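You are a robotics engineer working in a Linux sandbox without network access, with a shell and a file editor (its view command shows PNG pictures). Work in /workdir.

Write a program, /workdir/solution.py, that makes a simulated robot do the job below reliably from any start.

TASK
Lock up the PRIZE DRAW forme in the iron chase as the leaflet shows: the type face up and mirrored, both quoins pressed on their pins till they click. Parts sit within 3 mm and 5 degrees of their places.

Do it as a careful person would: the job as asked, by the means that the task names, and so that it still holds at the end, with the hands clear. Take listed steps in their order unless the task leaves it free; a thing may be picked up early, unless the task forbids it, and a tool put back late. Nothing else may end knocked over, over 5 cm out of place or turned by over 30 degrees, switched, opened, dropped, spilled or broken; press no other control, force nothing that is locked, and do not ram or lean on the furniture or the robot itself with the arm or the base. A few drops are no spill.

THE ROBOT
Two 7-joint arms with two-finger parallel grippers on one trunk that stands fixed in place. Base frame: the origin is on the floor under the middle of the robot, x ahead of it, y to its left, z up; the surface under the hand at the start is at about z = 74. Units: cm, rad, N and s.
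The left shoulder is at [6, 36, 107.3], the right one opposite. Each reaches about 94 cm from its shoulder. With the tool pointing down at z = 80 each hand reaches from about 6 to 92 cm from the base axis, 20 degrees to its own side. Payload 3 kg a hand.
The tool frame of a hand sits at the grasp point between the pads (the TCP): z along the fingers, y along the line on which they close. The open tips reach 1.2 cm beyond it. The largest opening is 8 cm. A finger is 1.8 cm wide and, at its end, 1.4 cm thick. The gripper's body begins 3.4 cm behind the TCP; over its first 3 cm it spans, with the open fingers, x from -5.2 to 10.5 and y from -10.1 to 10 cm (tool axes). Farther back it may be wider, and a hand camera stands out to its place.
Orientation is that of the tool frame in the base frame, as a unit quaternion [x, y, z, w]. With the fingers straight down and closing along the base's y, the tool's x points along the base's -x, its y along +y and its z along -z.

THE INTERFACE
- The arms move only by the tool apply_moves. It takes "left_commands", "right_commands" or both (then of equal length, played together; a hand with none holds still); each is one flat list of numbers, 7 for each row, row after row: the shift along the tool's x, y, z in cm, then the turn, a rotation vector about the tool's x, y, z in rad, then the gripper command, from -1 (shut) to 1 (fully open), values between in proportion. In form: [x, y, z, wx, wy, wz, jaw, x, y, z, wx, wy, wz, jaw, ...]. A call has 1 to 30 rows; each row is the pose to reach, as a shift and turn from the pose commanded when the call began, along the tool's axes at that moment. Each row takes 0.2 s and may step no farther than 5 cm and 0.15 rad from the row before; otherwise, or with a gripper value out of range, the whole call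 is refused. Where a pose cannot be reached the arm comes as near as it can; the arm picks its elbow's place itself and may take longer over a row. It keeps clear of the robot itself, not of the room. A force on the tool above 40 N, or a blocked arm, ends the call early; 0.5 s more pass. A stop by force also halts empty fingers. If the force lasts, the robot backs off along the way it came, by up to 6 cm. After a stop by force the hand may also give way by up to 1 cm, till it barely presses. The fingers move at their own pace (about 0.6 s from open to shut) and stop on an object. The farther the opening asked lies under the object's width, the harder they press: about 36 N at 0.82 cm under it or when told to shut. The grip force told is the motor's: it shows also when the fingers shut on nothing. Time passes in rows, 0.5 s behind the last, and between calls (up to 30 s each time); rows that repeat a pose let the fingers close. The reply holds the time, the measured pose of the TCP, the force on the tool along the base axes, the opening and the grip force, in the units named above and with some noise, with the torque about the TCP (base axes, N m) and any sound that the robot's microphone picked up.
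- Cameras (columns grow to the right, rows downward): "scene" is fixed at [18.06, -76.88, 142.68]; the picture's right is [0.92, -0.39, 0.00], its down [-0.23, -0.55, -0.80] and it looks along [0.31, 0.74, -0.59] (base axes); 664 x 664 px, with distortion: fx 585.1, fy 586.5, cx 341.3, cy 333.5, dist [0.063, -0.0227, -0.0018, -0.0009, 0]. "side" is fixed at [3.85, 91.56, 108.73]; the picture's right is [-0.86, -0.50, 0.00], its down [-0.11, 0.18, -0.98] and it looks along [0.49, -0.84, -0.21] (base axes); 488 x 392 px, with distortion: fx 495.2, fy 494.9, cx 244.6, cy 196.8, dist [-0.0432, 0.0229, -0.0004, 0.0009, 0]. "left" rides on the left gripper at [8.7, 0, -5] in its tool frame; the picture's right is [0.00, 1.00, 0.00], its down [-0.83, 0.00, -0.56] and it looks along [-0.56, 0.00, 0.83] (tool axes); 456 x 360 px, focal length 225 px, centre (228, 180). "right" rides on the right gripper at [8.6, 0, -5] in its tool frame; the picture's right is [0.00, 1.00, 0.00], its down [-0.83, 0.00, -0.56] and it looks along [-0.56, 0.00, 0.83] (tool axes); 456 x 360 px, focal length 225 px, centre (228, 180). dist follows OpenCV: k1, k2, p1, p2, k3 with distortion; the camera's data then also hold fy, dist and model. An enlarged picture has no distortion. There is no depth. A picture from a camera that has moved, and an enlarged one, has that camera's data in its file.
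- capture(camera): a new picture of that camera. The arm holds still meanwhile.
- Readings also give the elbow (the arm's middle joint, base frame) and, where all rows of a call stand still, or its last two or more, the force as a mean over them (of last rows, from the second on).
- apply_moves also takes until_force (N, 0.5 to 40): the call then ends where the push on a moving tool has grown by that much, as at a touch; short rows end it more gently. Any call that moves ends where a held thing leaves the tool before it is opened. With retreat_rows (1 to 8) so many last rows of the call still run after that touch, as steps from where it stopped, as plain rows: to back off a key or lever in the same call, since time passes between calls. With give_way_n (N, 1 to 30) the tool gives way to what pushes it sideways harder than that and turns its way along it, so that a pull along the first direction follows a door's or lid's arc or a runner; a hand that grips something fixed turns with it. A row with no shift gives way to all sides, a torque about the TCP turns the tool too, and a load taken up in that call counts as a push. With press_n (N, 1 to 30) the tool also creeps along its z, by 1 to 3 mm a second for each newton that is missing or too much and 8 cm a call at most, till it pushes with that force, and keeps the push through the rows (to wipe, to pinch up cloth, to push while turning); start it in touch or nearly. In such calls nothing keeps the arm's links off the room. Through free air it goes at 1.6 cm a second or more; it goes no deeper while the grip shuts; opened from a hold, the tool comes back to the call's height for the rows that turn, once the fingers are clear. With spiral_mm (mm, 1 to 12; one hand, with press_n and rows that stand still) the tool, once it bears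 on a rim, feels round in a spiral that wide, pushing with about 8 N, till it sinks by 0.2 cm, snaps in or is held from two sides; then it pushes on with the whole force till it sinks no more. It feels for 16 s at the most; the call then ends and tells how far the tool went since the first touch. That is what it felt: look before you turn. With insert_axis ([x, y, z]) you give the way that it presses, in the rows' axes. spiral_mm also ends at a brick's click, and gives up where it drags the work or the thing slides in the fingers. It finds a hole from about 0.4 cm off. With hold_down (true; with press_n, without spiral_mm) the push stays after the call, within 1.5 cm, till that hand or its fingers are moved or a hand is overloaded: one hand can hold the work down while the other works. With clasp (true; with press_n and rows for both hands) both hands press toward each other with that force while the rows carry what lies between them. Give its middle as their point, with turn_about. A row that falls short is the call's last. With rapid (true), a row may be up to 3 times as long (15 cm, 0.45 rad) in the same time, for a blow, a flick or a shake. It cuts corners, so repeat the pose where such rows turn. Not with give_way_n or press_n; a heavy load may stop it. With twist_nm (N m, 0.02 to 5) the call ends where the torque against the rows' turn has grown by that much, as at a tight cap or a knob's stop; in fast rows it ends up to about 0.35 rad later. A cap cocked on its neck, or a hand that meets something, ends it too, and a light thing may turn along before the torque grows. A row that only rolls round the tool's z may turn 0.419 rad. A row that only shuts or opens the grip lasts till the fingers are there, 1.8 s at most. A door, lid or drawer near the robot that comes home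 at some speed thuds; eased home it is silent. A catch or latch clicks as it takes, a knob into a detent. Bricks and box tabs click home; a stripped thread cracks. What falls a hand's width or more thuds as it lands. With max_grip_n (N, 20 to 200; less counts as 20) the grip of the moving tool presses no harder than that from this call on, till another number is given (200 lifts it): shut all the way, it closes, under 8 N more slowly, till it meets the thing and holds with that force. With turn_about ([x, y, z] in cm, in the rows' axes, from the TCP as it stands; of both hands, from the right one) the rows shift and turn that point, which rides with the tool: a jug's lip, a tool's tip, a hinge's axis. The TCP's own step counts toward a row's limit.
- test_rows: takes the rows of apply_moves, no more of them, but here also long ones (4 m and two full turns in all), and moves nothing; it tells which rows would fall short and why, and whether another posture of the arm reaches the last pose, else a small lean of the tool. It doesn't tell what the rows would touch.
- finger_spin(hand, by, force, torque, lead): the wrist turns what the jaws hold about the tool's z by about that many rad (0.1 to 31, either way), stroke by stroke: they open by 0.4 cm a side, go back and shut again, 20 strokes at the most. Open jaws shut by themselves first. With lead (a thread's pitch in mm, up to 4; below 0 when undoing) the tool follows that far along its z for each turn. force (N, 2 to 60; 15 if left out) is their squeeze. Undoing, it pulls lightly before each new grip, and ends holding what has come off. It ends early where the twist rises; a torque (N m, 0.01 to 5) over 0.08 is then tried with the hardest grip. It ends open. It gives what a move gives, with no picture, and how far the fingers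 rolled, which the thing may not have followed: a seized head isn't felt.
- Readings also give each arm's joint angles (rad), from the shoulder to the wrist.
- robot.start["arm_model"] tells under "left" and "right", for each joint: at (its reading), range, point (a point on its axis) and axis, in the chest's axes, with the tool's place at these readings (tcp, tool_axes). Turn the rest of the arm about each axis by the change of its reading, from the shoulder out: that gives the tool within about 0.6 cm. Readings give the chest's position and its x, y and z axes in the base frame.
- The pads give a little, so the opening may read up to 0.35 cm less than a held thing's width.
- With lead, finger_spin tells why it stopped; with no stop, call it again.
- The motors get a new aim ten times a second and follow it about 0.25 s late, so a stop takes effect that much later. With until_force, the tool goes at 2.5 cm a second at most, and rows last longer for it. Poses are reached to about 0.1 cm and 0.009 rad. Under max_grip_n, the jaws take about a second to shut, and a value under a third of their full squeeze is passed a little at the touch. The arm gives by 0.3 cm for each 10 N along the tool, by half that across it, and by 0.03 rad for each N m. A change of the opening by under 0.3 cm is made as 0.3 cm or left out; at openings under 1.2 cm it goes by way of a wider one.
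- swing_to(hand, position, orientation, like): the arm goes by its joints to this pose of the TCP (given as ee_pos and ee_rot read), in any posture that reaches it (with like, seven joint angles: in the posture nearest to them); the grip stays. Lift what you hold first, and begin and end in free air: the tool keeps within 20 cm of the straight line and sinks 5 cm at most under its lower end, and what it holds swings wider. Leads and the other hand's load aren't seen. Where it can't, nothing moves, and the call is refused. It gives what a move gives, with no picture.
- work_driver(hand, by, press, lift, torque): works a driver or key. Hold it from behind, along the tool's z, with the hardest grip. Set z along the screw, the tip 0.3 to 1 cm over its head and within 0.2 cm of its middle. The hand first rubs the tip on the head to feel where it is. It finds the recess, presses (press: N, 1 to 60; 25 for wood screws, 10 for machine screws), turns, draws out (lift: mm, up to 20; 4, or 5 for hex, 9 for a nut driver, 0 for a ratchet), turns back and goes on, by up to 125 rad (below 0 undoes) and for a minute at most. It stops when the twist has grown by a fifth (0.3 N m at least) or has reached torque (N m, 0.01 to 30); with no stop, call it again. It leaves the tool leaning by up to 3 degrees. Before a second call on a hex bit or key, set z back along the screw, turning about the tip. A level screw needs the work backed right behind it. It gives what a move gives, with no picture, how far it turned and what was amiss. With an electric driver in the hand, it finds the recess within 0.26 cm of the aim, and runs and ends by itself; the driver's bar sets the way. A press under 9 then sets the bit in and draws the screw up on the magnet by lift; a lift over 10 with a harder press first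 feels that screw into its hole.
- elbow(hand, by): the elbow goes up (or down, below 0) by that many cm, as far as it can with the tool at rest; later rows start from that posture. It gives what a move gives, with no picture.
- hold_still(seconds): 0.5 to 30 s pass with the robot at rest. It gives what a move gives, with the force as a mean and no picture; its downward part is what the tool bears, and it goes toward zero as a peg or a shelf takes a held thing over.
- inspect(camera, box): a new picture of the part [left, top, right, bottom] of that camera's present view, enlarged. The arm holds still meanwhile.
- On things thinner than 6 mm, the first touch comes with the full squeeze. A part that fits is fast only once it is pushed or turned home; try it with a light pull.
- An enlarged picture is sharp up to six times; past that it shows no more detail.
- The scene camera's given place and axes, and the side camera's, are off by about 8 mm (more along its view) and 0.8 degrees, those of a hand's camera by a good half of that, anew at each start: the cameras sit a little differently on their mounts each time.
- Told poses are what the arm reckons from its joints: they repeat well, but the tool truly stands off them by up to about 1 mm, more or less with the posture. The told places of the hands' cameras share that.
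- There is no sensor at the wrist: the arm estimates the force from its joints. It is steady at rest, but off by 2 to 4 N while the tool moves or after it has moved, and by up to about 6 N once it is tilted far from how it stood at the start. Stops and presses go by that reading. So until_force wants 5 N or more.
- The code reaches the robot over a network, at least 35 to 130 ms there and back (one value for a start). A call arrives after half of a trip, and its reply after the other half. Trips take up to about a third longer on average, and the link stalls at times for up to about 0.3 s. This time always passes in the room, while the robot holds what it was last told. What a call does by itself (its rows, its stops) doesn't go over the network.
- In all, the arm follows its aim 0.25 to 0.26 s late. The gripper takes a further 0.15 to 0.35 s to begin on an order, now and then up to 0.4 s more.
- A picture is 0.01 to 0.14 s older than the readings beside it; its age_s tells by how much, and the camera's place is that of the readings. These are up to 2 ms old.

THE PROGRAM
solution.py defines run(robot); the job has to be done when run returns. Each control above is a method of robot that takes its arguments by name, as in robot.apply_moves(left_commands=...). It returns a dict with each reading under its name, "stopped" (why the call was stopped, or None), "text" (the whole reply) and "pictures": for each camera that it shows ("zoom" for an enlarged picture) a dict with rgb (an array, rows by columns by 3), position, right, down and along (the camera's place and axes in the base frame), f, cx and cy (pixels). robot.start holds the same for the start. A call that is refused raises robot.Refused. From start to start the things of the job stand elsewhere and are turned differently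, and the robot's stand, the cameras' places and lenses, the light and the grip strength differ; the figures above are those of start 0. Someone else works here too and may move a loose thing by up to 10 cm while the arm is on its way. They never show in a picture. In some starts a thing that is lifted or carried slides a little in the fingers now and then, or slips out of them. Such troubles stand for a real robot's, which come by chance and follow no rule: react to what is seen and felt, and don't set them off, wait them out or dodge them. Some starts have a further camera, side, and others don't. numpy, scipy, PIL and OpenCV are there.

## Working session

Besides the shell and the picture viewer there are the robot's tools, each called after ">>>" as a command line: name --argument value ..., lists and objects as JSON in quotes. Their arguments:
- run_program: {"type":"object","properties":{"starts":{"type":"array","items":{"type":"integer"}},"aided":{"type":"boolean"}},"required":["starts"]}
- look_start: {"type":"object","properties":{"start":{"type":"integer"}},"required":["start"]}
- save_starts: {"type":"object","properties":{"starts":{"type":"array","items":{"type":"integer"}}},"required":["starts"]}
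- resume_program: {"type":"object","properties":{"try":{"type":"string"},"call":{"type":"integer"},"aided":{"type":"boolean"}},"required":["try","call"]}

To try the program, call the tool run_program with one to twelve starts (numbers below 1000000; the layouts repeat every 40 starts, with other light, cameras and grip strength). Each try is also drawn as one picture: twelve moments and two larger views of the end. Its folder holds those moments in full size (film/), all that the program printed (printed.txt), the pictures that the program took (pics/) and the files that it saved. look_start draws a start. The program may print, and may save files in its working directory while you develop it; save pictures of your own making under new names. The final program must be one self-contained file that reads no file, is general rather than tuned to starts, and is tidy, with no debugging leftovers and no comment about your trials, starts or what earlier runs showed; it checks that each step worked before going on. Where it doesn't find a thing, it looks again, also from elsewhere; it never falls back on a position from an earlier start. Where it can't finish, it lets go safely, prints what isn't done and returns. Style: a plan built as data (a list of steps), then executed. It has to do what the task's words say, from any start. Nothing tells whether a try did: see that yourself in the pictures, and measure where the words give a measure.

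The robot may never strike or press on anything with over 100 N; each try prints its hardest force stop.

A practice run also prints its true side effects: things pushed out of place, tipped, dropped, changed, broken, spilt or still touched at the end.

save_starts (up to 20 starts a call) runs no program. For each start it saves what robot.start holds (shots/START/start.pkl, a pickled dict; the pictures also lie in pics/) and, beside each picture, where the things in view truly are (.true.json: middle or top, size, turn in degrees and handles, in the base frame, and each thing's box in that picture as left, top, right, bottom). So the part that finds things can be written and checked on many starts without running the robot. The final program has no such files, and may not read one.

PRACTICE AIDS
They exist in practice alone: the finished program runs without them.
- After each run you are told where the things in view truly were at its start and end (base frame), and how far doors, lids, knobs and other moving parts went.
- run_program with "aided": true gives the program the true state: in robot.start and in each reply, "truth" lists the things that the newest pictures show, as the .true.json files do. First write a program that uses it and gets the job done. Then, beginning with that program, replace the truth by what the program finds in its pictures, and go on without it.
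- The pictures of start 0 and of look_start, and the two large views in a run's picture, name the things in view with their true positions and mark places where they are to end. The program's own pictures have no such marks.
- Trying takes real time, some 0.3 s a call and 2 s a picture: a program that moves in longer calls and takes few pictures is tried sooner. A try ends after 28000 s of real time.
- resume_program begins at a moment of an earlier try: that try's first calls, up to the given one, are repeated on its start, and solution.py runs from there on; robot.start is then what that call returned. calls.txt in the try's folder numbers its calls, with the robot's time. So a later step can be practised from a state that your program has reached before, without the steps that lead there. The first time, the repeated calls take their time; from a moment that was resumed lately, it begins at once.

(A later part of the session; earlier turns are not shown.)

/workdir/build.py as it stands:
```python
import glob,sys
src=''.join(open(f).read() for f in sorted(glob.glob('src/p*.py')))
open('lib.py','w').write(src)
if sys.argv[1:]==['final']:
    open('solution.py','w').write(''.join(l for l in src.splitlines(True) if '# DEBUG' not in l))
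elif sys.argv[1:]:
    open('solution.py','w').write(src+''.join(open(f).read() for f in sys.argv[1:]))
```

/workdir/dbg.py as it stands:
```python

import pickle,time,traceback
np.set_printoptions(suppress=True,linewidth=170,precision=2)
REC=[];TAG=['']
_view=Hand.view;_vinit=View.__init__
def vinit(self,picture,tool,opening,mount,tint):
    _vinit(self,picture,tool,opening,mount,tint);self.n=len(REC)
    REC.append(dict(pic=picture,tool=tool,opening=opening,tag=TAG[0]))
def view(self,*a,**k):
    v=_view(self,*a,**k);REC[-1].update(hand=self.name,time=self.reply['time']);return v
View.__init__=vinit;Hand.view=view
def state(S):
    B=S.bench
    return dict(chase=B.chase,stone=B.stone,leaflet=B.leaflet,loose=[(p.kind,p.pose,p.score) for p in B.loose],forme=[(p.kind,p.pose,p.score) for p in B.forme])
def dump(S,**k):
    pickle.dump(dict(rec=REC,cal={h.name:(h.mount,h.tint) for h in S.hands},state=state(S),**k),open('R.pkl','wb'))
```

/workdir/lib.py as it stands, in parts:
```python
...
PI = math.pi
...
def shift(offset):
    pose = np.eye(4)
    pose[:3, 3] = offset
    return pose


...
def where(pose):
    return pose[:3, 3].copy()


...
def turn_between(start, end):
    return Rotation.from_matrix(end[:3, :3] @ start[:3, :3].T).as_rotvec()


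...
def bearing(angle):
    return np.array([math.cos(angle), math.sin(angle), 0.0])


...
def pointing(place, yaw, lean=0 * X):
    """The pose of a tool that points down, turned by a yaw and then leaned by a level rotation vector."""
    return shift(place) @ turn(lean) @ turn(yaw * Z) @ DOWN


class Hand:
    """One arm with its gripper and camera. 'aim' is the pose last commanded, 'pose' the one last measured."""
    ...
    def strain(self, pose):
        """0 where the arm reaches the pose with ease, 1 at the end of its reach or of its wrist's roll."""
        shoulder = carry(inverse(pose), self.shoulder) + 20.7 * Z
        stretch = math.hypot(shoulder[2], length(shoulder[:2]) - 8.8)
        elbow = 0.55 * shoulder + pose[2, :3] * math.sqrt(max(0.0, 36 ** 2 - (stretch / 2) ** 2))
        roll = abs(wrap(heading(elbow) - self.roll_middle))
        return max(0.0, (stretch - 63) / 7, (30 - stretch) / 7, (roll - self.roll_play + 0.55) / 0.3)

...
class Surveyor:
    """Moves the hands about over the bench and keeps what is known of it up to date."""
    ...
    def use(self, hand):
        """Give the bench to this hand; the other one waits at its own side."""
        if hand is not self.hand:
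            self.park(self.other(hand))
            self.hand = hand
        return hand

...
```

>>> run_program --starts '[3,10,12,14,16]'

```text
start 3: the program ran to its end; ended at 307 s after 173 calls; force stops 0; side effects: none; picture: runs/010_start3/film.png
truly, at the start (base frame, cm): letter p block middle [70.0, 41.1, 76.4], turned -109.0 degrees; letter r block middle [40.8, 41.5, 76.4], turned 5.0 degrees; letter i block middle [48.3, 41.4, 76.4], turned 44.0 degrees; letter z block middle [53.9, 33.7, 76.4], turned 178.0 degrees; letter e block middle [40.9, 27.9, 76.4], turned -35.0 degrees; star ornament middle [60.1, 31.7, 76.4], turned 94.0 degrees; letter d block middle [70.1, 28.5, 76.4], turned 131.0 degrees; letter r block middle [61.7, 50.4, 76.4], turned 128.0 degrees; letter a block middle [50.1, 48.3, 76.4], turned 58.0 degrees; letter w block middle [60.3, 41.5, 76.4], turned -90.0 degrees; metal quad middle [68.1, 34.5, 76.0], turned -90.0 degrees; long furniture bar middle [58.8, -7.8, 76.0], turned -177.0 degrees; long furniture bar middle [38.8, -1.9, 74.8], turned -91.0 degrees; thin reglet middle [60.7, -14.9, 76.0], turned 0.0 degrees; short furniture bar middle [67.9, -24.7, 76.0], turned 105.0 degrees; short furniture bar middle [53.0, -24.0, 76.0], turned 32.0 degrees
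truly, at the end (base frame, cm): letter p block middle [70.0, 41.1, 76.4], turned -109.0 degrees; letter r block middle [40.8, 41.5, 76.4], turned 5.0 degrees; letter i block middle [48.3, 41.4, 76.4], turned 44.0 degrees; letter z block middle [53.9, 33.7, 76.4], turned 178.0 degrees; letter e block middle [40.9, 27.9, 76.4], turned -35.0 degrees; star ornament middle [60.1, 31.7, 76.4], turned 94.0 degrees; letter d block middle [70.1, 28.5, 76.4], turned 131.0 degrees; letter r block middle [61.7, 50.4, 76.4], turned 128.0 degrees; letter a block middle [50.1, 48.3, 76.4], turned 58.0 degrees; letter w block middle [60.3, 41.5, 76.4], turned -90.0 degrees; metal quad middle [68.1, 34.5, 76.0], turned -90.0 degrees; long furniture bar middle [58.8, -7.8, 76.0], turned -177.0 degrees; long furniture bar middle [38.8, -1.9, 74.8], turned -91.0 degrees; thin reglet middle [60.7, -14.9, 76.0], turned 0.0 degrees; short furniture bar middle [67.9, -24.7, 76.0], turned 105.0 degrees; short furniture bar middle [53.0, -24.0, 76.0], turned 32.0 degrees
scores 0.5690965940037525 0.8438322673508701
t 81.0 34 [55.05 13.95 75.59] [array([-0.35, -0.18,  0.7 ]), array([ 0.03,  0.25, -0.39])] Counter()
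R 0.74 [61.79 50.38 76.21] 0.0 True
A 0.74 [50.18 48.26 76.22] 0.0 True
R 0.63 [40.79 41.48 76.02] 0.05 True
W 0.6 [60.4  41.46 76.24] 0.0 True
I 0.57 [48.37 41.38 76.26] 0.0 True
P 0.71 [70.08 41.08 76.25] 0.0 True
quad 0.87 [68.18 34.46 75.9 ] 0.0 True
Z 0.72 [53.99 33.65 76.23] 0.0 True
star 0.75 [60.19 31.68 76.24] 0.0 True
D 0.7 [70.16 28.45 76.27] 0.0 True
E 0.64 [40.92 27.9  76.09] 0.03 True
long quoin 0.5 [38.94 17.23 74.72] 0.0 False
long bar 0.73 [38.73 -1.85 74.72] 0.0 True
long bar 0.56 [59.5  -7.76 75.91] 0.0 True
reglet 0.86 [ 60.71 -14.9   75.9 ] 0.0 True
SETBACK a pose was out of reach f reach, approached as far as the arm can: row 12 (row 12: joint 2, 7 at its end (1 is at the shoulder); short by 0.1 cm and 0.052 rad)
right joints allow a turn about the tool's z of: [0.0, -5.585]
chest position: [-0.01, 0.01, 107.29]
chest axes: [[1.0, 0.0, 0.0], [0.0, 1.0, 0.0], [0.0, 0.0, 1.0]]
short quoin 0.44 [ 42.41 -17.14  76.64] 0.31 True
short bar 0.91 [ 53.01 -24.01  75.89] 0.0 True
short bar 0.96 [ 67.91 -24.7   75.9 ] 0.0 True
SETBACK a pose was out of reach each, approached as far as the arm can: row 12 (row 12: joint 7 at its end (1 is at the shoulder); short by 0.1 cm and 0.175 rad)
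right joints allow a turn about the tool's z of: [0.0, -5.76]
chest position: [-0.01, 0.01, 107.29]
chest axes: [[1.0, 0.0, 0.0001], [0.0, 1.0, 0.0], [-0.0001, 0.0, 1.0]]

start 10: the program ran to its end; ended at 315 s after 174 calls; force stops 0; side effects: none; picture: runs/010_start10/film.png
truly, at the start (base frame, cm): letter p block middle [73.1, 41.5, 76.4], turned -90.0 degrees; letter r block middle [45.1, 39.1, 76.2], turned -59.0 degrees; letter i block middle [75.6, 34.8, 76.4], turned 134.0 degrees; letter z block middle [62.7, 54.1, 76.0], turned -136.0 degrees; letter e block middle [44.0, 21.5, 75.7], turned -170.0 degrees; star ornament middle [67.5, 33.7, 76.4], turned 5.0 degrees; letter d block middle [57.3, 43.8, 76.4], turned 3.0 degrees; letter r block middle [71.4, 51.1, 76.4], turned -54.0 degrees; letter a block middle [46.8, 52.9, 76.4], turned -120.0 degrees; letter w block middle [65.3, 41.5, 76.4], turned -90.0 degrees; metal quad middle [75.3, 28.5, 76.0], turned -123.0 degrees; long furniture bar middle [60.7, -4.3, 76.0], turned -169.0 degrees; long furniture bar middle [63.2, -10.3, 76.0], turned 0.0 degrees; thin reglet middle [44.0, 1.0, 74.6], turned -90.0 degrees; short furniture bar middle [75.3, -24.5, 76.0], turned 120.0 degrees; short furniture bar middle [59.2, -20.8, 76.0], turned -3.0 degrees
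truly, at the end (base frame, cm): letter p block middle [73.1, 41.5, 76.4], turned -90.0 degrees; letter r block middle [45.1, 39.1, 76.2], turned -59.0 degrees; letter i block middle [75.6, 34.8, 76.4], turned 134.0 degrees; letter z block middle [62.7, 54.1, 76.0], turned -136.0 degrees; letter e block middle [44.0, 21.5, 75.7], turned -170.0 degrees; star ornament middle [67.5, 33.7, 76.4], turned 5.0 degrees; letter d block middle [57.3, 43.8, 76.4], turned 3.0 degrees; letter r block middle [71.4, 51.1, 76.4], turned -54.0 degrees; letter a block middle [46.8, 52.9, 76.4], turned -120.0 degrees; letter w block middle [65.3, 41.5, 76.4], turned -90.0 degrees; metal quad middle [75.3, 28.5, 76.0], turned -123.0 degrees; long furniture bar middle [60.7, -4.3, 76.0], turned -169.0 degrees; long furniture bar middle [63.2, -10.3, 76.0], turned 0.0 degrees; thin reglet middle [44.0, 1.0, 74.6], turned -90.0 degrees; short furniture bar middle [75.3, -24.5, 76.0], turned 120.0 degrees; short furniture bar middle [59.2, -20.8, 76.0], turned -3.0 degrees
scores 0.6180910251023941 0.8856048207342334
t 75.7 34 [60.02 13.89 75.56] [array([ 0.07, -0.13, -0.14]), array([-0.21, -0.06,  0.96])] Counter()
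Z 0.6 [62.64 54.06 75.84] 0.38 True
A 0.67 [46.82 52.9  76.32] 0.0 True
R 0.6 [71.38 51.11 76.29] 0.0 True
D 0.6 [57.29 43.8  76.26] 0.0 True
P 0.61 [73.1  41.54 76.33] 0.0 True
W 0.5 [65.32 41.53 76.31] 0.0 True
R 0.63 [45.07 39.07 76.02] 0.38 True
I 0.58 [75.59 34.87 76.33] 0.0 True
star 0.62 [67.55 33.67 76.32] 0.0 True
long quoin 0.45 [54.48 32.56 76.28] 0.0 True
quad 0.64 [75.33 28.45 75.96] 0.0 True
E 0.55 [43.97 21.53 75.67] 0.59 True
reglet 0.55 [43.85  1.02 74.82] 0.57 True
long bar 0.53 [60.74 -4.37 75.97] 0.0 True
long bar 0.51 [ 63.23 -10.35  75.95] 0.0 True
short quoin 0.44 [ 54.49 -17.13  76.28] 0.0 True
SETBACK a pose was out of reach of reach, approached as far as the arm can: row 10 (row 10: joint 2, 7 at its end (1 is at the shoulder); short by 0.1 cm and 0.157 rad)
right joints allow a turn about the tool's z of: [0.0, -5.585]
chest position: [0.0, -0.01, 107.29]
chest axes: [[1.0, 0.0, 0.0], [0.0, 1.0, 0.0], [0.0, 0.0, 1.0]]
short bar 0.81 [ 59.2  -20.82  75.94] 0.0 True
short bar 0.94 [ 75.26 -24.55  75.96] 0.0 True
SETBACK a pose was out of reach each, approached as far as the arm can: row 13 (row 13: joint 7 at its end (1 is at the shoulder); short by 0.0 cm and 0.105 rad)
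right joints allow a turn about the tool's z of: [0.0, -5.76]
chest position: [0.02, -0.01, 107.29]
chest axes: [[1.0, 0.0, -0.0002], [0.0, 1.0, 0.0], [0.0002, 0.0, 1.0]]

start 12: the program ran to its end; ended at 43 s after 28 calls; force stops 0; side effects: none; picture: runs/010_start12/film.png
truly, at the start (base frame, cm): letter p block middle [78.8, 35.4, 76.4], turned 99.0 degrees; letter r block middle [56.1, 33.2, 76.4], turned 92.0 degrees; letter i block middle [47.8, 34.9, 74.9], turned -177.0 degrees; letter z block middle [66.9, 39.1, 76.4], turned -79.0 degrees; letter e block middle [50.8, 17.4, 76.4], turned 83.0 degrees; star ornament middle [79.6, 25.6, 76.4], turned -165.0 degrees; letter d block middle [62.5, 31.5, 76.4], turned -90.0 degrees; letter r block middle [78.2, 43.8, 76.1], turned 54.0 degrees; letter a block middle [59.2, 38.7, 76.4], turned 93.0 degrees; letter w block middle [70.3, 31.5, 76.4], turned -90.0 degrees; metal quad middle [51.2, 23.6, 76.0], turned 119.0 degrees; long furniture bar middle [68.2, -15.5, 76.0], turned 0.0 degrees; long furniture bar middle [68.2, -20.3, 76.0], turned 0.0 degrees; thin reglet middle [70.7, -24.9, 76.0], turned 0.0 degrees; short furniture bar middle [84.0, -32.6, 75.0], turned -6.0 degrees; short furniture bar middle [55.1, -36.4, 74.8], turned 91.0 degrees
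truly, at the end (base frame, cm): letter p block middle [78.8, 35.4, 76.4], turned 99.0 degrees; letter r block middle [56.1, 33.2, 76.4], turned 92.0 degrees; letter i block middle [47.8, 34.9, 74.9], turned -177.0 degrees; letter z block middle [66.9, 39.1, 76.4], turned -79.0 degrees; letter e block middle [50.8, 17.4, 76.4], turned 83.0 degrees; star ornament middle [79.6, 25.6, 76.4], turned -165.0 degrees; letter d block middle [62.5, 31.5, 76.4], turned -90.0 degrees; letter r block middle [78.2, 43.8, 76.1], turned 54.0 degrees; letter a block middle [59.2, 38.7, 76.4], turned 93.0 degrees; letter w block middle [70.3, 31.5, 76.4], turned -90.0 degrees; metal quad middle [51.2, 23.6, 76.0], turned 119.0 degrees; long furniture bar middle [68.2, -15.5, 76.0], turned 0.0 degrees; long furniture bar middle [68.2, -20.3, 76.0], turned 0.0 degrees; thin reglet middle [70.7, -24.9, 76.0], turned 0.0 degrees; short furniture bar middle [84.0, -32.6, 75.0], turned -6.0 degrees; short furniture bar middle [55.1, -36.4, 74.8], turned 91.0 degrees
Traceback (most recent call last):
  File "solution.py", line 1046, in run
    TAG[0]='stock';S.take_stock()
                   ~~~~~~~~~~~~^^
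  File "solution.py", line 1017, in take_stock
    self.calibrate(self.use(hand))
    ~~~~~~~~~~~~~~^^^^^^^^^^^^^^^^
  File "solution.py", line 990, in calibrate
    for view in self.look_round(point, 14 + nearer, distance, lean, 5, [hand])]
                ~~~~~~~~~~~~~~~^^^^^^^^^^^^^^^^^^^^^^^^^^^^^^^^^^^^^^^^^^^^^^^
  File "solution.py", line 969, in look_round
    view = self.look(point, span, distance, lean, first + yaws[:3] - yaws[1] + yaws[0], hands)
  File "solution.py", line 961, in look
    self.travel(self.use(hand), pose, None if hand.load else WIDE_OPEN)
    ~~~~~~~~~~~^^^^^^^^^^^^^^^^^^^^^^^^^^^^^^^^^^^^^^^^^^^^^^^^^^^^^^^^
  File "solution.py", line 945, in travel
    hand.move(*route[1:], opening=opening)
    ~~~~~~~~~^^^^^^^^^^^^^^^^^^^^^^^^^^^^^
  File "solution.py", line 872, in move
    raise Setback(stopped or 'a pose was out of reach')
<run_path>.Setback: a pose was out of reach

start 14: the program ran to its end; ended at 294 s after 170 calls; force stops 0; side effects: none; picture: runs/010_start14/film.png
truly, at the start (base frame, cm): letter p block middle [76.6, 46.7, 76.4], turned -120.0 degrees; letter r block middle [43.1, 28.4, 75.6], turned -12.0 degrees; letter i block middle [53.8, 35.9, 76.4], turned -55.0 degrees; letter z block middle [71.7, 32.6, 76.4], turned -91.0 degrees; letter e block middle [46.0, 42.6, 76.4], turned 85.0 degrees; star ornament middle [65.3, 34.5, 76.4], turned -90.0 degrees; letter d block middle [57.5, 41.5, 76.4], turned -90.0 degrees; letter r block middle [74.5, 54.5, 75.8], turned 100.0 degrees; letter a block middle [49.7, 48.5, 76.4], turned -90.0 degrees; letter w block middle [58.2, 52.4, 76.4], turned 172.0 degrees; metal quad middle [43.1, 18.5, 75.1], turned 0.0 degrees; long furniture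 bar middle [63.2, -5.5, 76.0], turned 0.0 degrees; long furniture bar middle [63.2, -10.3, 76.0], turned 0.0 degrees; thin reglet middle [65.7, -14.9, 76.0], turned 0.0 degrees; short furniture bar middle [71.5, -20.6, 76.0], turned -91.0 degrees; short furniture bar middle [51.6, -24.0, 76.0], turned 29.0 degrees
truly, at the end (base frame, cm): letter p block middle [76.6, 46.7, 76.4], turned -120.0 degrees; letter r block middle [43.1, 28.4, 75.6], turned -12.0 degrees; letter i block middle [53.8, 35.9, 76.4], turned -55.0 degrees; letter z block middle [71.7, 32.6, 76.4], turned -91.0 degrees; letter e block middle [46.0, 42.6, 76.4], turned 85.0 degrees; star ornament middle [65.3, 34.5, 76.4], turned -90.0 degrees; letter d block middle [57.5, 41.5, 76.4], turned -90.0 degrees; letter r block middle [74.5, 54.5, 75.8], turned 100.0 degrees; letter a block middle [49.7, 48.5, 76.4], turned -90.0 degrees; letter w block middle [58.2, 52.4, 76.4], turned 172.0 degrees; metal quad middle [43.1, 18.5, 75.1], turned 0.0 degrees; long furniture bar middle [63.2, -5.5, 76.0], turned 0.0 degrees; long furniture bar middle [63.2, -10.3, 76.0], turned 0.0 degrees; thin reglet middle [65.7, -14.9, 76.0], turned 0.0 degrees; short furniture bar middle [71.5, -20.6, 76.0], turned -91.0 degrees; short furniture bar middle [51.6, -24.0, 76.0], turned 29.0 degrees
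scores 0.6739138949602521 0.9275273691003246
t 71.3 34 [60.   14.01 75.6 ] [array([-0.08,  0.47,  0.54]), array([ 0.49, -0.12, -0.05])] Counter({'I': 1})
R 0.54 [74.41 54.5  75.8 ] 0.43 True
W 0.73 [58.17 52.47 76.31] 0.0 True
A 0.69 [49.68 48.52 76.31] 0.0 True
P 0.75 [76.53 46.72 76.31] 0.06 True
long quoin 0.51 [64.56 43.31 76.31] 0.16 True
E 0.62 [45.98 42.61 76.34] 0.0 True
D 0.58 [57.5  41.51 76.33] 0.0 True
star 0.73 [65.3  34.57 76.36] 0.0 True
Z 0.72 [71.69 32.7  76.36] 0.0 True
R 0.67 [43.13 28.4  75.65] 0.0 False
quad 0.57 [69.62 14.56 79.63] 0.0 False
long bar 0.65 [63.24 -5.44 76.01] 0.0 True
long bar 0.63 [ 63.24 -10.27  76.  ] 0.0 True
reglet 0.85 [ 65.72 -14.83  75.96] 0.0 True
SETBACK a pose was out of reach  out of reach, approached as far as the arm can: row 9 (row 9: joint 7 at its end (1 is at the shoulder); short by 0.1 cm and 0.157 rad)
right joints allow a turn about the tool's z of: [0.0, -5.585]
chest position: [-0.0, -0.0, 107.29]
chest axes: [[1.0, 0.0, 0.0], [0.0, 1.0, 0.0], [0.0, 0.0, 1.0]]
short bar 0.9 [ 71.49 -20.56  76.  ] 0.0 True
short bar 0.9 [ 51.6  -24.01  76.  ] 0.0 True
short quoin 0.47 [ 65.51 -25.83  75.79] 0.57 True
SETBACK a pose was out of reach out of reach, approached as far as the arm can: row 12 (row 12: joint 7 at its end (1 is at the shoulder); short by 0.0 cm and 0.105 rad)
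right joints allow a turn about the tool's z of: [0.0, -5.76]
chest position: [-0.0, -0.0, 107.29]
chest axes: [[1.0, 0.0, 0.0], [0.0, 1.0, 0.0], [0.0, 0.0, 1.0]]

start 16: the program ran to its end; ended at 45 s after 28 calls; force stops 0; side effects: none; picture: runs/010_start16/film.png
truly, at the start (base frame, cm): letter p block middle [72.5, 36.1, 76.4], turned 117.0 degrees; letter r block middle [44.7, 27.2, 76.1], turned 135.0 degrees; letter i block middle [44.8, 16.7, 76.1], turned 106.0 degrees; letter z block middle [62.9, 40.0, 76.4], turned 24.0 degrees; letter e block middle [74.9, 46.1, 75.3], turned 80.0 degrees; star ornament middle [52.5, 29.8, 76.4], turned 25.0 degrees; letter d block middle [56.5, 40.2, 76.4], turned -145.0 degrees; letter r block middle [74.9, 12.4, 76.4], turned -167.0 degrees; letter a block middle [44.7, 36.0, 76.1], turned 29.0 degrees; letter w block middle [62.1, 32.4, 76.4], turned -167.0 degrees; metal quad middle [67.2, 24.3, 76.0], turned 99.0 degrees; long furniture bar middle [61.9, -14.8, 76.0], turned -169.0 degrees; long furniture bar middle [70.4, -21.0, 76.0], turned 178.0 degrees; thin reglet middle [65.7, -24.9, 76.0], turned 0.0 degrees; short furniture bar middle [70.0, -32.5, 76.0], turned -135.0 degrees; short furniture bar middle [54.4, -30.0, 76.0], turned -90.0 degrees
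truly, at the end (base frame, cm): letter p block middle [72.5, 36.1, 76.4], turned 117.0 degrees; letter r block middle [44.7, 27.2, 76.1], turned 135.0 degrees; letter i block middle [44.8, 16.7, 76.1], turned 106.0 degrees; letter z block middle [62.9, 40.0, 76.4], turned 24.0 degrees; letter e block middle [74.9, 46.1, 75.3], turned 80.0 degrees; star ornament middle [52.5, 29.8, 76.4], turned 25.0 degrees; letter d block middle [56.5, 40.2, 76.4], turned -145.0 degrees; letter r block middle [74.9, 12.4, 76.4], turned -167.0 degrees; letter a block middle [44.7, 36.0, 76.1], turned 29.0 degrees; letter w block middle [62.1, 32.4, 76.4], turned -167.0 degrees; metal quad middle [67.2, 24.3, 76.0], turned 99.0 degrees; long furniture bar middle [61.9, -14.8, 76.0], turned -169.0 degrees; long furniture bar middle [70.4, -21.0, 76.0], turned 178.0 degrees; thin reglet middle [65.7, -24.9, 76.0], turned 0.0 degrees; short furniture bar middle [70.0, -32.5, 76.0], turned -135.0 degrees; short furniture bar middle [54.4, -30.0, 76.0], turned -90.0 degrees
Traceback (most recent call last):
  File "solution.py", line 1046, in run
    TAG[0]='stock';S.take_stock()
                   ~~~~~~~~~~~~^^
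  File "solution.py", line 1017, in take_stock
    self.calibrate(self.use(hand))
    ~~~~~~~~~~~~~~^^^^^^^^^^^^^^^^
  File "solution.py", line 990, in calibrate
    for view in self.look_round(point, 14 + nearer, distance, lean, 5, [hand])]
                ~~~~~~~~~~~~~~~^^^^^^^^^^^^^^^^^^^^^^^^^^^^^^^^^^^^^^^^^^^^^^^
  File "solution.py", line 969, in look_round
    view = self.look(point, span, distance, lean, first + yaws[:3] - yaws[1] + yaws[0], hands)
  File "solution.py", line 961, in look
    self.travel(self.use(hand), pose, None if hand.load else WIDE_OPEN)
    ~~~~~~~~~~~^^^^^^^^^^^^^^^^^^^^^^^^^^^^^^^^^^^^^^^^^^^^^^^^^^^^^^^^
  File "solution.py", line 945, in travel
    hand.move(*route[1:], opening=opening)
    ~~~~~~~~~^^^^^^^^^^^^^^^^^^^^^^^^^^^^^
  File "solution.py", line 872, in move
    raise Setback(stopped or 'a pose was out of reach')
<run_path>.Setback: a pose was out of reach
```

```bash
cd /workdir && head -c 600 runs/010_start3/calls.txt; ls runs/010_start3; cat >> dbg.py <<'E'
LOG=[]
_read=Hand.read
def read(self,reply):
    _read(self,reply);n=self.name
    LOG.append(dict(hand=n,pose=self.pose,q=np.array(reply[n+'_joint angles']),elbow=np.array(reply[n+'_elbow']),time=reply['time'],f=np.array(reply[n+'_ft_force']),w=self.opening,g=reply[n+'_gripper_force'],stopped=reply['stopped'],text=reply['text'],tag=TAG[0]))
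Hand.read=read
_move=Hand.move
def move(self,*a,**k):
    try: return _move(self,*a,**k)
    finally: LOG[-1].update(aim=self.aim,goal=a[-1],kw=k)
Hand.move=move
E
sed -i 's/dict(rec=REC,/dict(rec=REC,log=LOG,/' dbg.py
cat > x2.py <<'E'
def run(robot):
    S=Surveyor(robot)
    h=S.use(S.hands[0])
    def go(T,**k):
        try: h.move(T,**k)
        except Setback as e: print('   !',h.reply['text'].split('as far as the arm can')[-1][:90].split('\n')[0])
    def show(t): l=LOG[-1];print(t,l['q'],l['elbow'].round(),'strain %.1f'%h.strain(h.pose),'err',where(h.pose)-where(h.aim),(turn_between(h.aim,h.pose)*1e3).round())
    for P in([60,-20,90],[60,5,85]):
        for lean in(0,.15):
            for y in(0,1.5,3,3.5,1.5,0,-.8,-1.2,0):
                go(pointing(P,y,-lean*bearing(y+PI/2)));show((P[1],lean,y))
    for T in(pointing([55,0,86],0),pointing([60,-5,86],1.5),pointing([50,5,86],3.1)):
        go(T);show('arr')
        for k in range(3): h.read(robot.hold_still(seconds=.7));show('hold')
        go(shift(-4*Z)@T,pace=.5,until_force=8);show('down')
        go(shift(.3*X)@h.aim,pace=.15,until_force=8);show('side')
    dump(S)
E
python3 build.py dbg.py x2.py
```

```text
1 3.8 s apply_moves
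2 6.7 s apply_moves
3 6.8 s inspect
4 8.4 s apply_moves
5 8.6 s inspect
6 8.7 s inspect
7 11.6 s apply_moves
8 11.8 s inspect
9 11.9 s inspect
10 14.8 s apply_moves
11 14.9 s inspect
12 15.0 s inspect
13 19.5 s apply_moves
14 23.7 s apply_moves
15 23.8 s inspect
16 24.0 s inspect
17 26.1 s apply_moves
18 26.2 s inspect
19 26.3 s inspect
20 31.1 s apply_moves
21 35.5 s apply_moves
22 35.6 s inspect
23 35.8 s inspect
24 37.8 s apply_moves
25 38.0 s inspect
26 38.1 s inspect
27 41.6 s apply_moves
28 44.9 s apply_moves
29 45.0 s inspect
30 45.1 s inspect
31 47.1 s apply_moves
3R.pkl
calls.txt
film
film.png
pics
printed.txt
solution.py
```

>>> run_program --starts '[16]'

```text
start 16: the program ran to its end; ended at 159 s after 65 calls; force stops 0; side effects: none; picture: runs/011_start16/film.png
truly, at the start (base frame, cm): letter p block middle [72.5, 36.1, 76.4], turned 117.0 degrees; letter r block middle [44.7, 27.2, 76.1], turned 135.0 degrees; letter i block middle [44.8, 16.7, 76.1], turned 106.0 degrees; letter z block middle [62.9, 40.0, 76.4], turned 24.0 degrees; letter e block middle [74.9, 46.1, 75.3], turned 80.0 degrees; star ornament middle [52.5, 29.8, 76.4], turned 25.0 degrees; letter d block middle [56.5, 40.2, 76.4], turned -145.0 degrees; letter r block middle [74.9, 12.4, 76.4], turned -167.0 degrees; letter a block middle [44.7, 36.0, 76.1], turned 29.0 degrees; letter w block middle [62.1, 32.4, 76.4], turned -167.0 degrees; metal quad middle [67.2, 24.3, 76.0], turned 99.0 degrees; long furniture bar middle [61.9, -14.8, 76.0], turned -169.0 degrees; long furniture bar middle [70.4, -21.0, 76.0], turned 178.0 degrees; thin reglet middle [65.7, -24.9, 76.0], turned 0.0 degrees; short furniture bar middle [70.0, -32.5, 76.0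], turned -135.0 degrees; short furniture bar middle [54.4, -30.0, 76.0], turned -90.0 degrees
truly, at the end (base frame, cm): letter p block middle [72.5, 36.1, 76.4], turned 117.0 degrees; letter r block middle [44.7, 27.2, 76.1], turned 135.0 degrees; letter i block middle [44.8, 16.7, 76.1], turned 106.0 degrees; letter z block middle [62.9, 40.0, 76.4], turned 24.0 degrees; letter e block middle [74.9, 46.1, 75.3], turned 80.0 degrees; star ornament middle [52.5, 29.8, 76.4], turned 25.0 degrees; letter d block middle [56.5, 40.2, 76.4], turned -145.0 degrees; letter r block middle [74.9, 12.4, 76.4], turned -167.0 degrees; letter a block middle [44.7, 36.0, 76.1], turned 29.0 degrees; letter w block middle [62.1, 32.4, 76.4], turned -167.0 degrees; metal quad middle [67.2, 24.3, 76.0], turned 99.0 degrees; long furniture bar middle [61.9, -14.8, 76.0], turned -169.0 degrees; long furniture bar middle [70.4, -21.0, 76.0], turned 178.0 degrees; thin reglet middle [65.7, -24.9, 76.0], turned 0.0 degrees; short furniture bar middle [70.0, -32.5, 76.0], turned -135.0 degrees; short furniture bar middle [54.4, -30.0, 76.0], turned -90.0 degrees
 [ 10.  -4. 110.] strain 0.0 err [-0.03 -0.03  0.04] [6. 4. 0.]
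(5, 0.15, -0.8) [ 1.65  1.43 -1.4   1.62  1.32  1.29  0.89] [ 12.  -4. 110.] strain 0.0 err [-0.06  0.01 -0.03] [ 2. -1. -1.]
(5, 0.15, -1.2) [ 1.62  1.44 -1.41  1.56  1.3   1.37  1.3 ] [ 13.  -4. 110.] strain 0.0 err [-0.03 -0.02  0.01] [6. 0. 0.]
(5, 0.15, 0) [ 1.68  1.37 -1.35  1.71  1.4   1.18  0.01] [ 11.  -4. 112.] strain 0.0 err [-0.03  0.04  0.  ] [ 6. -4.  4.]
arr [ 1.76  1.28 -1.38  1.9   1.35  1.3  -0.09] [  8.  -4. 115.] strain 0.0 err [-0.02 -0.01  0.01] [ 2. -4.  6.]
hold [ 1.76  1.28 -1.38  1.9   1.34  1.3  -0.08] [  8.  -4. 115.] strain 0.0 err [ 0.   -0.02  0.  ] [-2. -2.  4.]
hold [ 1.76  1.28 -1.38  1.9   1.34  1.3  -0.08] [  8.  -4. 115.] strain 0.0 err [ 0.   -0.03  0.  ] [-2. -2.  4.]
hold [ 1.76  1.28 -1.38  1.9   1.34  1.3  -0.08] [  8.  -4. 115.] strain 0.0 err [ 0.   -0.02  0.  ] [-2. -2.  4.]
down [ 1.74  1.32 -1.32  1.89  1.4   1.26 -0.09] [  9.  -4. 113.] strain 0.0 err [0.   0.02 0.02] [-2. -2.  4.]
side [ 1.73  1.32 -1.32  1.88  1.4   1.26 -0.09] [  9.  -4. 113.] strain 0.0 err [-0.09 -0.02  0.04] [-2. -2.  4.]
arr [ 1.59  1.2  -1.32  1.85  1.28  1.24 -1.67] [ 13.  -6. 117.] strain 0.0 err [ 0.01 -0.04 -0.02] [ 7. -2.  6.]
hold [ 1.59  1.21 -1.32  1.85  1.28  1.24 -1.67] [ 13.  -6. 117.] strain 0.0 err [ 0.01 -0.04 -0.03] [ 6. -3.  3.]
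hold [ 1.59  1.21 -1.32  1.85  1.28  1.24 -1.67] [ 13.  -6. 117.] strain 0.0 err [ 0.01 -0.04 -0.02] [ 6. -3.  3.]
hold [ 1.59  1.21 -1.32  1.85  1.28  1.24 -1.67] [ 13.  -6. 117.] strain 0.0 err [ 0.01 -0.04 -0.03] [ 7. -2.  3.]
down [ 1.57  1.25 -1.26  1.84  1.33  1.2  -1.68] [ 14.  -5. 115.] strain 0.0 err [ 0.01 -0.05  0.  ] [ 6. -3.  3.]
side [ 1.56  1.25 -1.25  1.83  1.33  1.2  -1.68] [ 14.  -5. 115.] strain 0.0 err [-0.03 -0.01  0.02] [ 6. -0.  3.]
arr [ 1.84  1.06 -1.25  1.94  1.17  1.12 -3.03] [  6.  -6. 120.] strain 2.8 err [ 0.01 -0.1   0.08] [ 6. -0.  4.]
hold [ 1.84  1.06 -1.25  1.94  1.17  1.12 -3.03] [  6.  -6. 120.] strain 2.8 err [ 0.01 -0.07  0.09] [ 4. -2.  4.]
hold [ 1.84  1.06 -1.25  1.94  1.17  1.12 -3.03] [  6.  -6. 120.] strain 2.8 err [ 0.01 -0.07  0.09] [ 4. -2.  4.]
hold [ 1.84  1.06 -1.25  1.94  1.17  1.12 -3.03] [  6.  -6. 120.] strain 2.8 err [ 0.01 -0.07  0.09] [ 4. -2.  4.]
down [ 1.8   1.11 -1.18  1.93  1.23  1.07 -3.05] [  7.  -5. 119.] strain 2.8 err [-0.05 -0.05  0.03] [ 4. -0.  6.]
side [ 1.79  1.11 -1.18  1.92  1.23  1.07 -3.05] [  7.  -5. 119.] strain 2.7 err [-0.07 -0.06  0.07] [ 4. -0.  6.]
```

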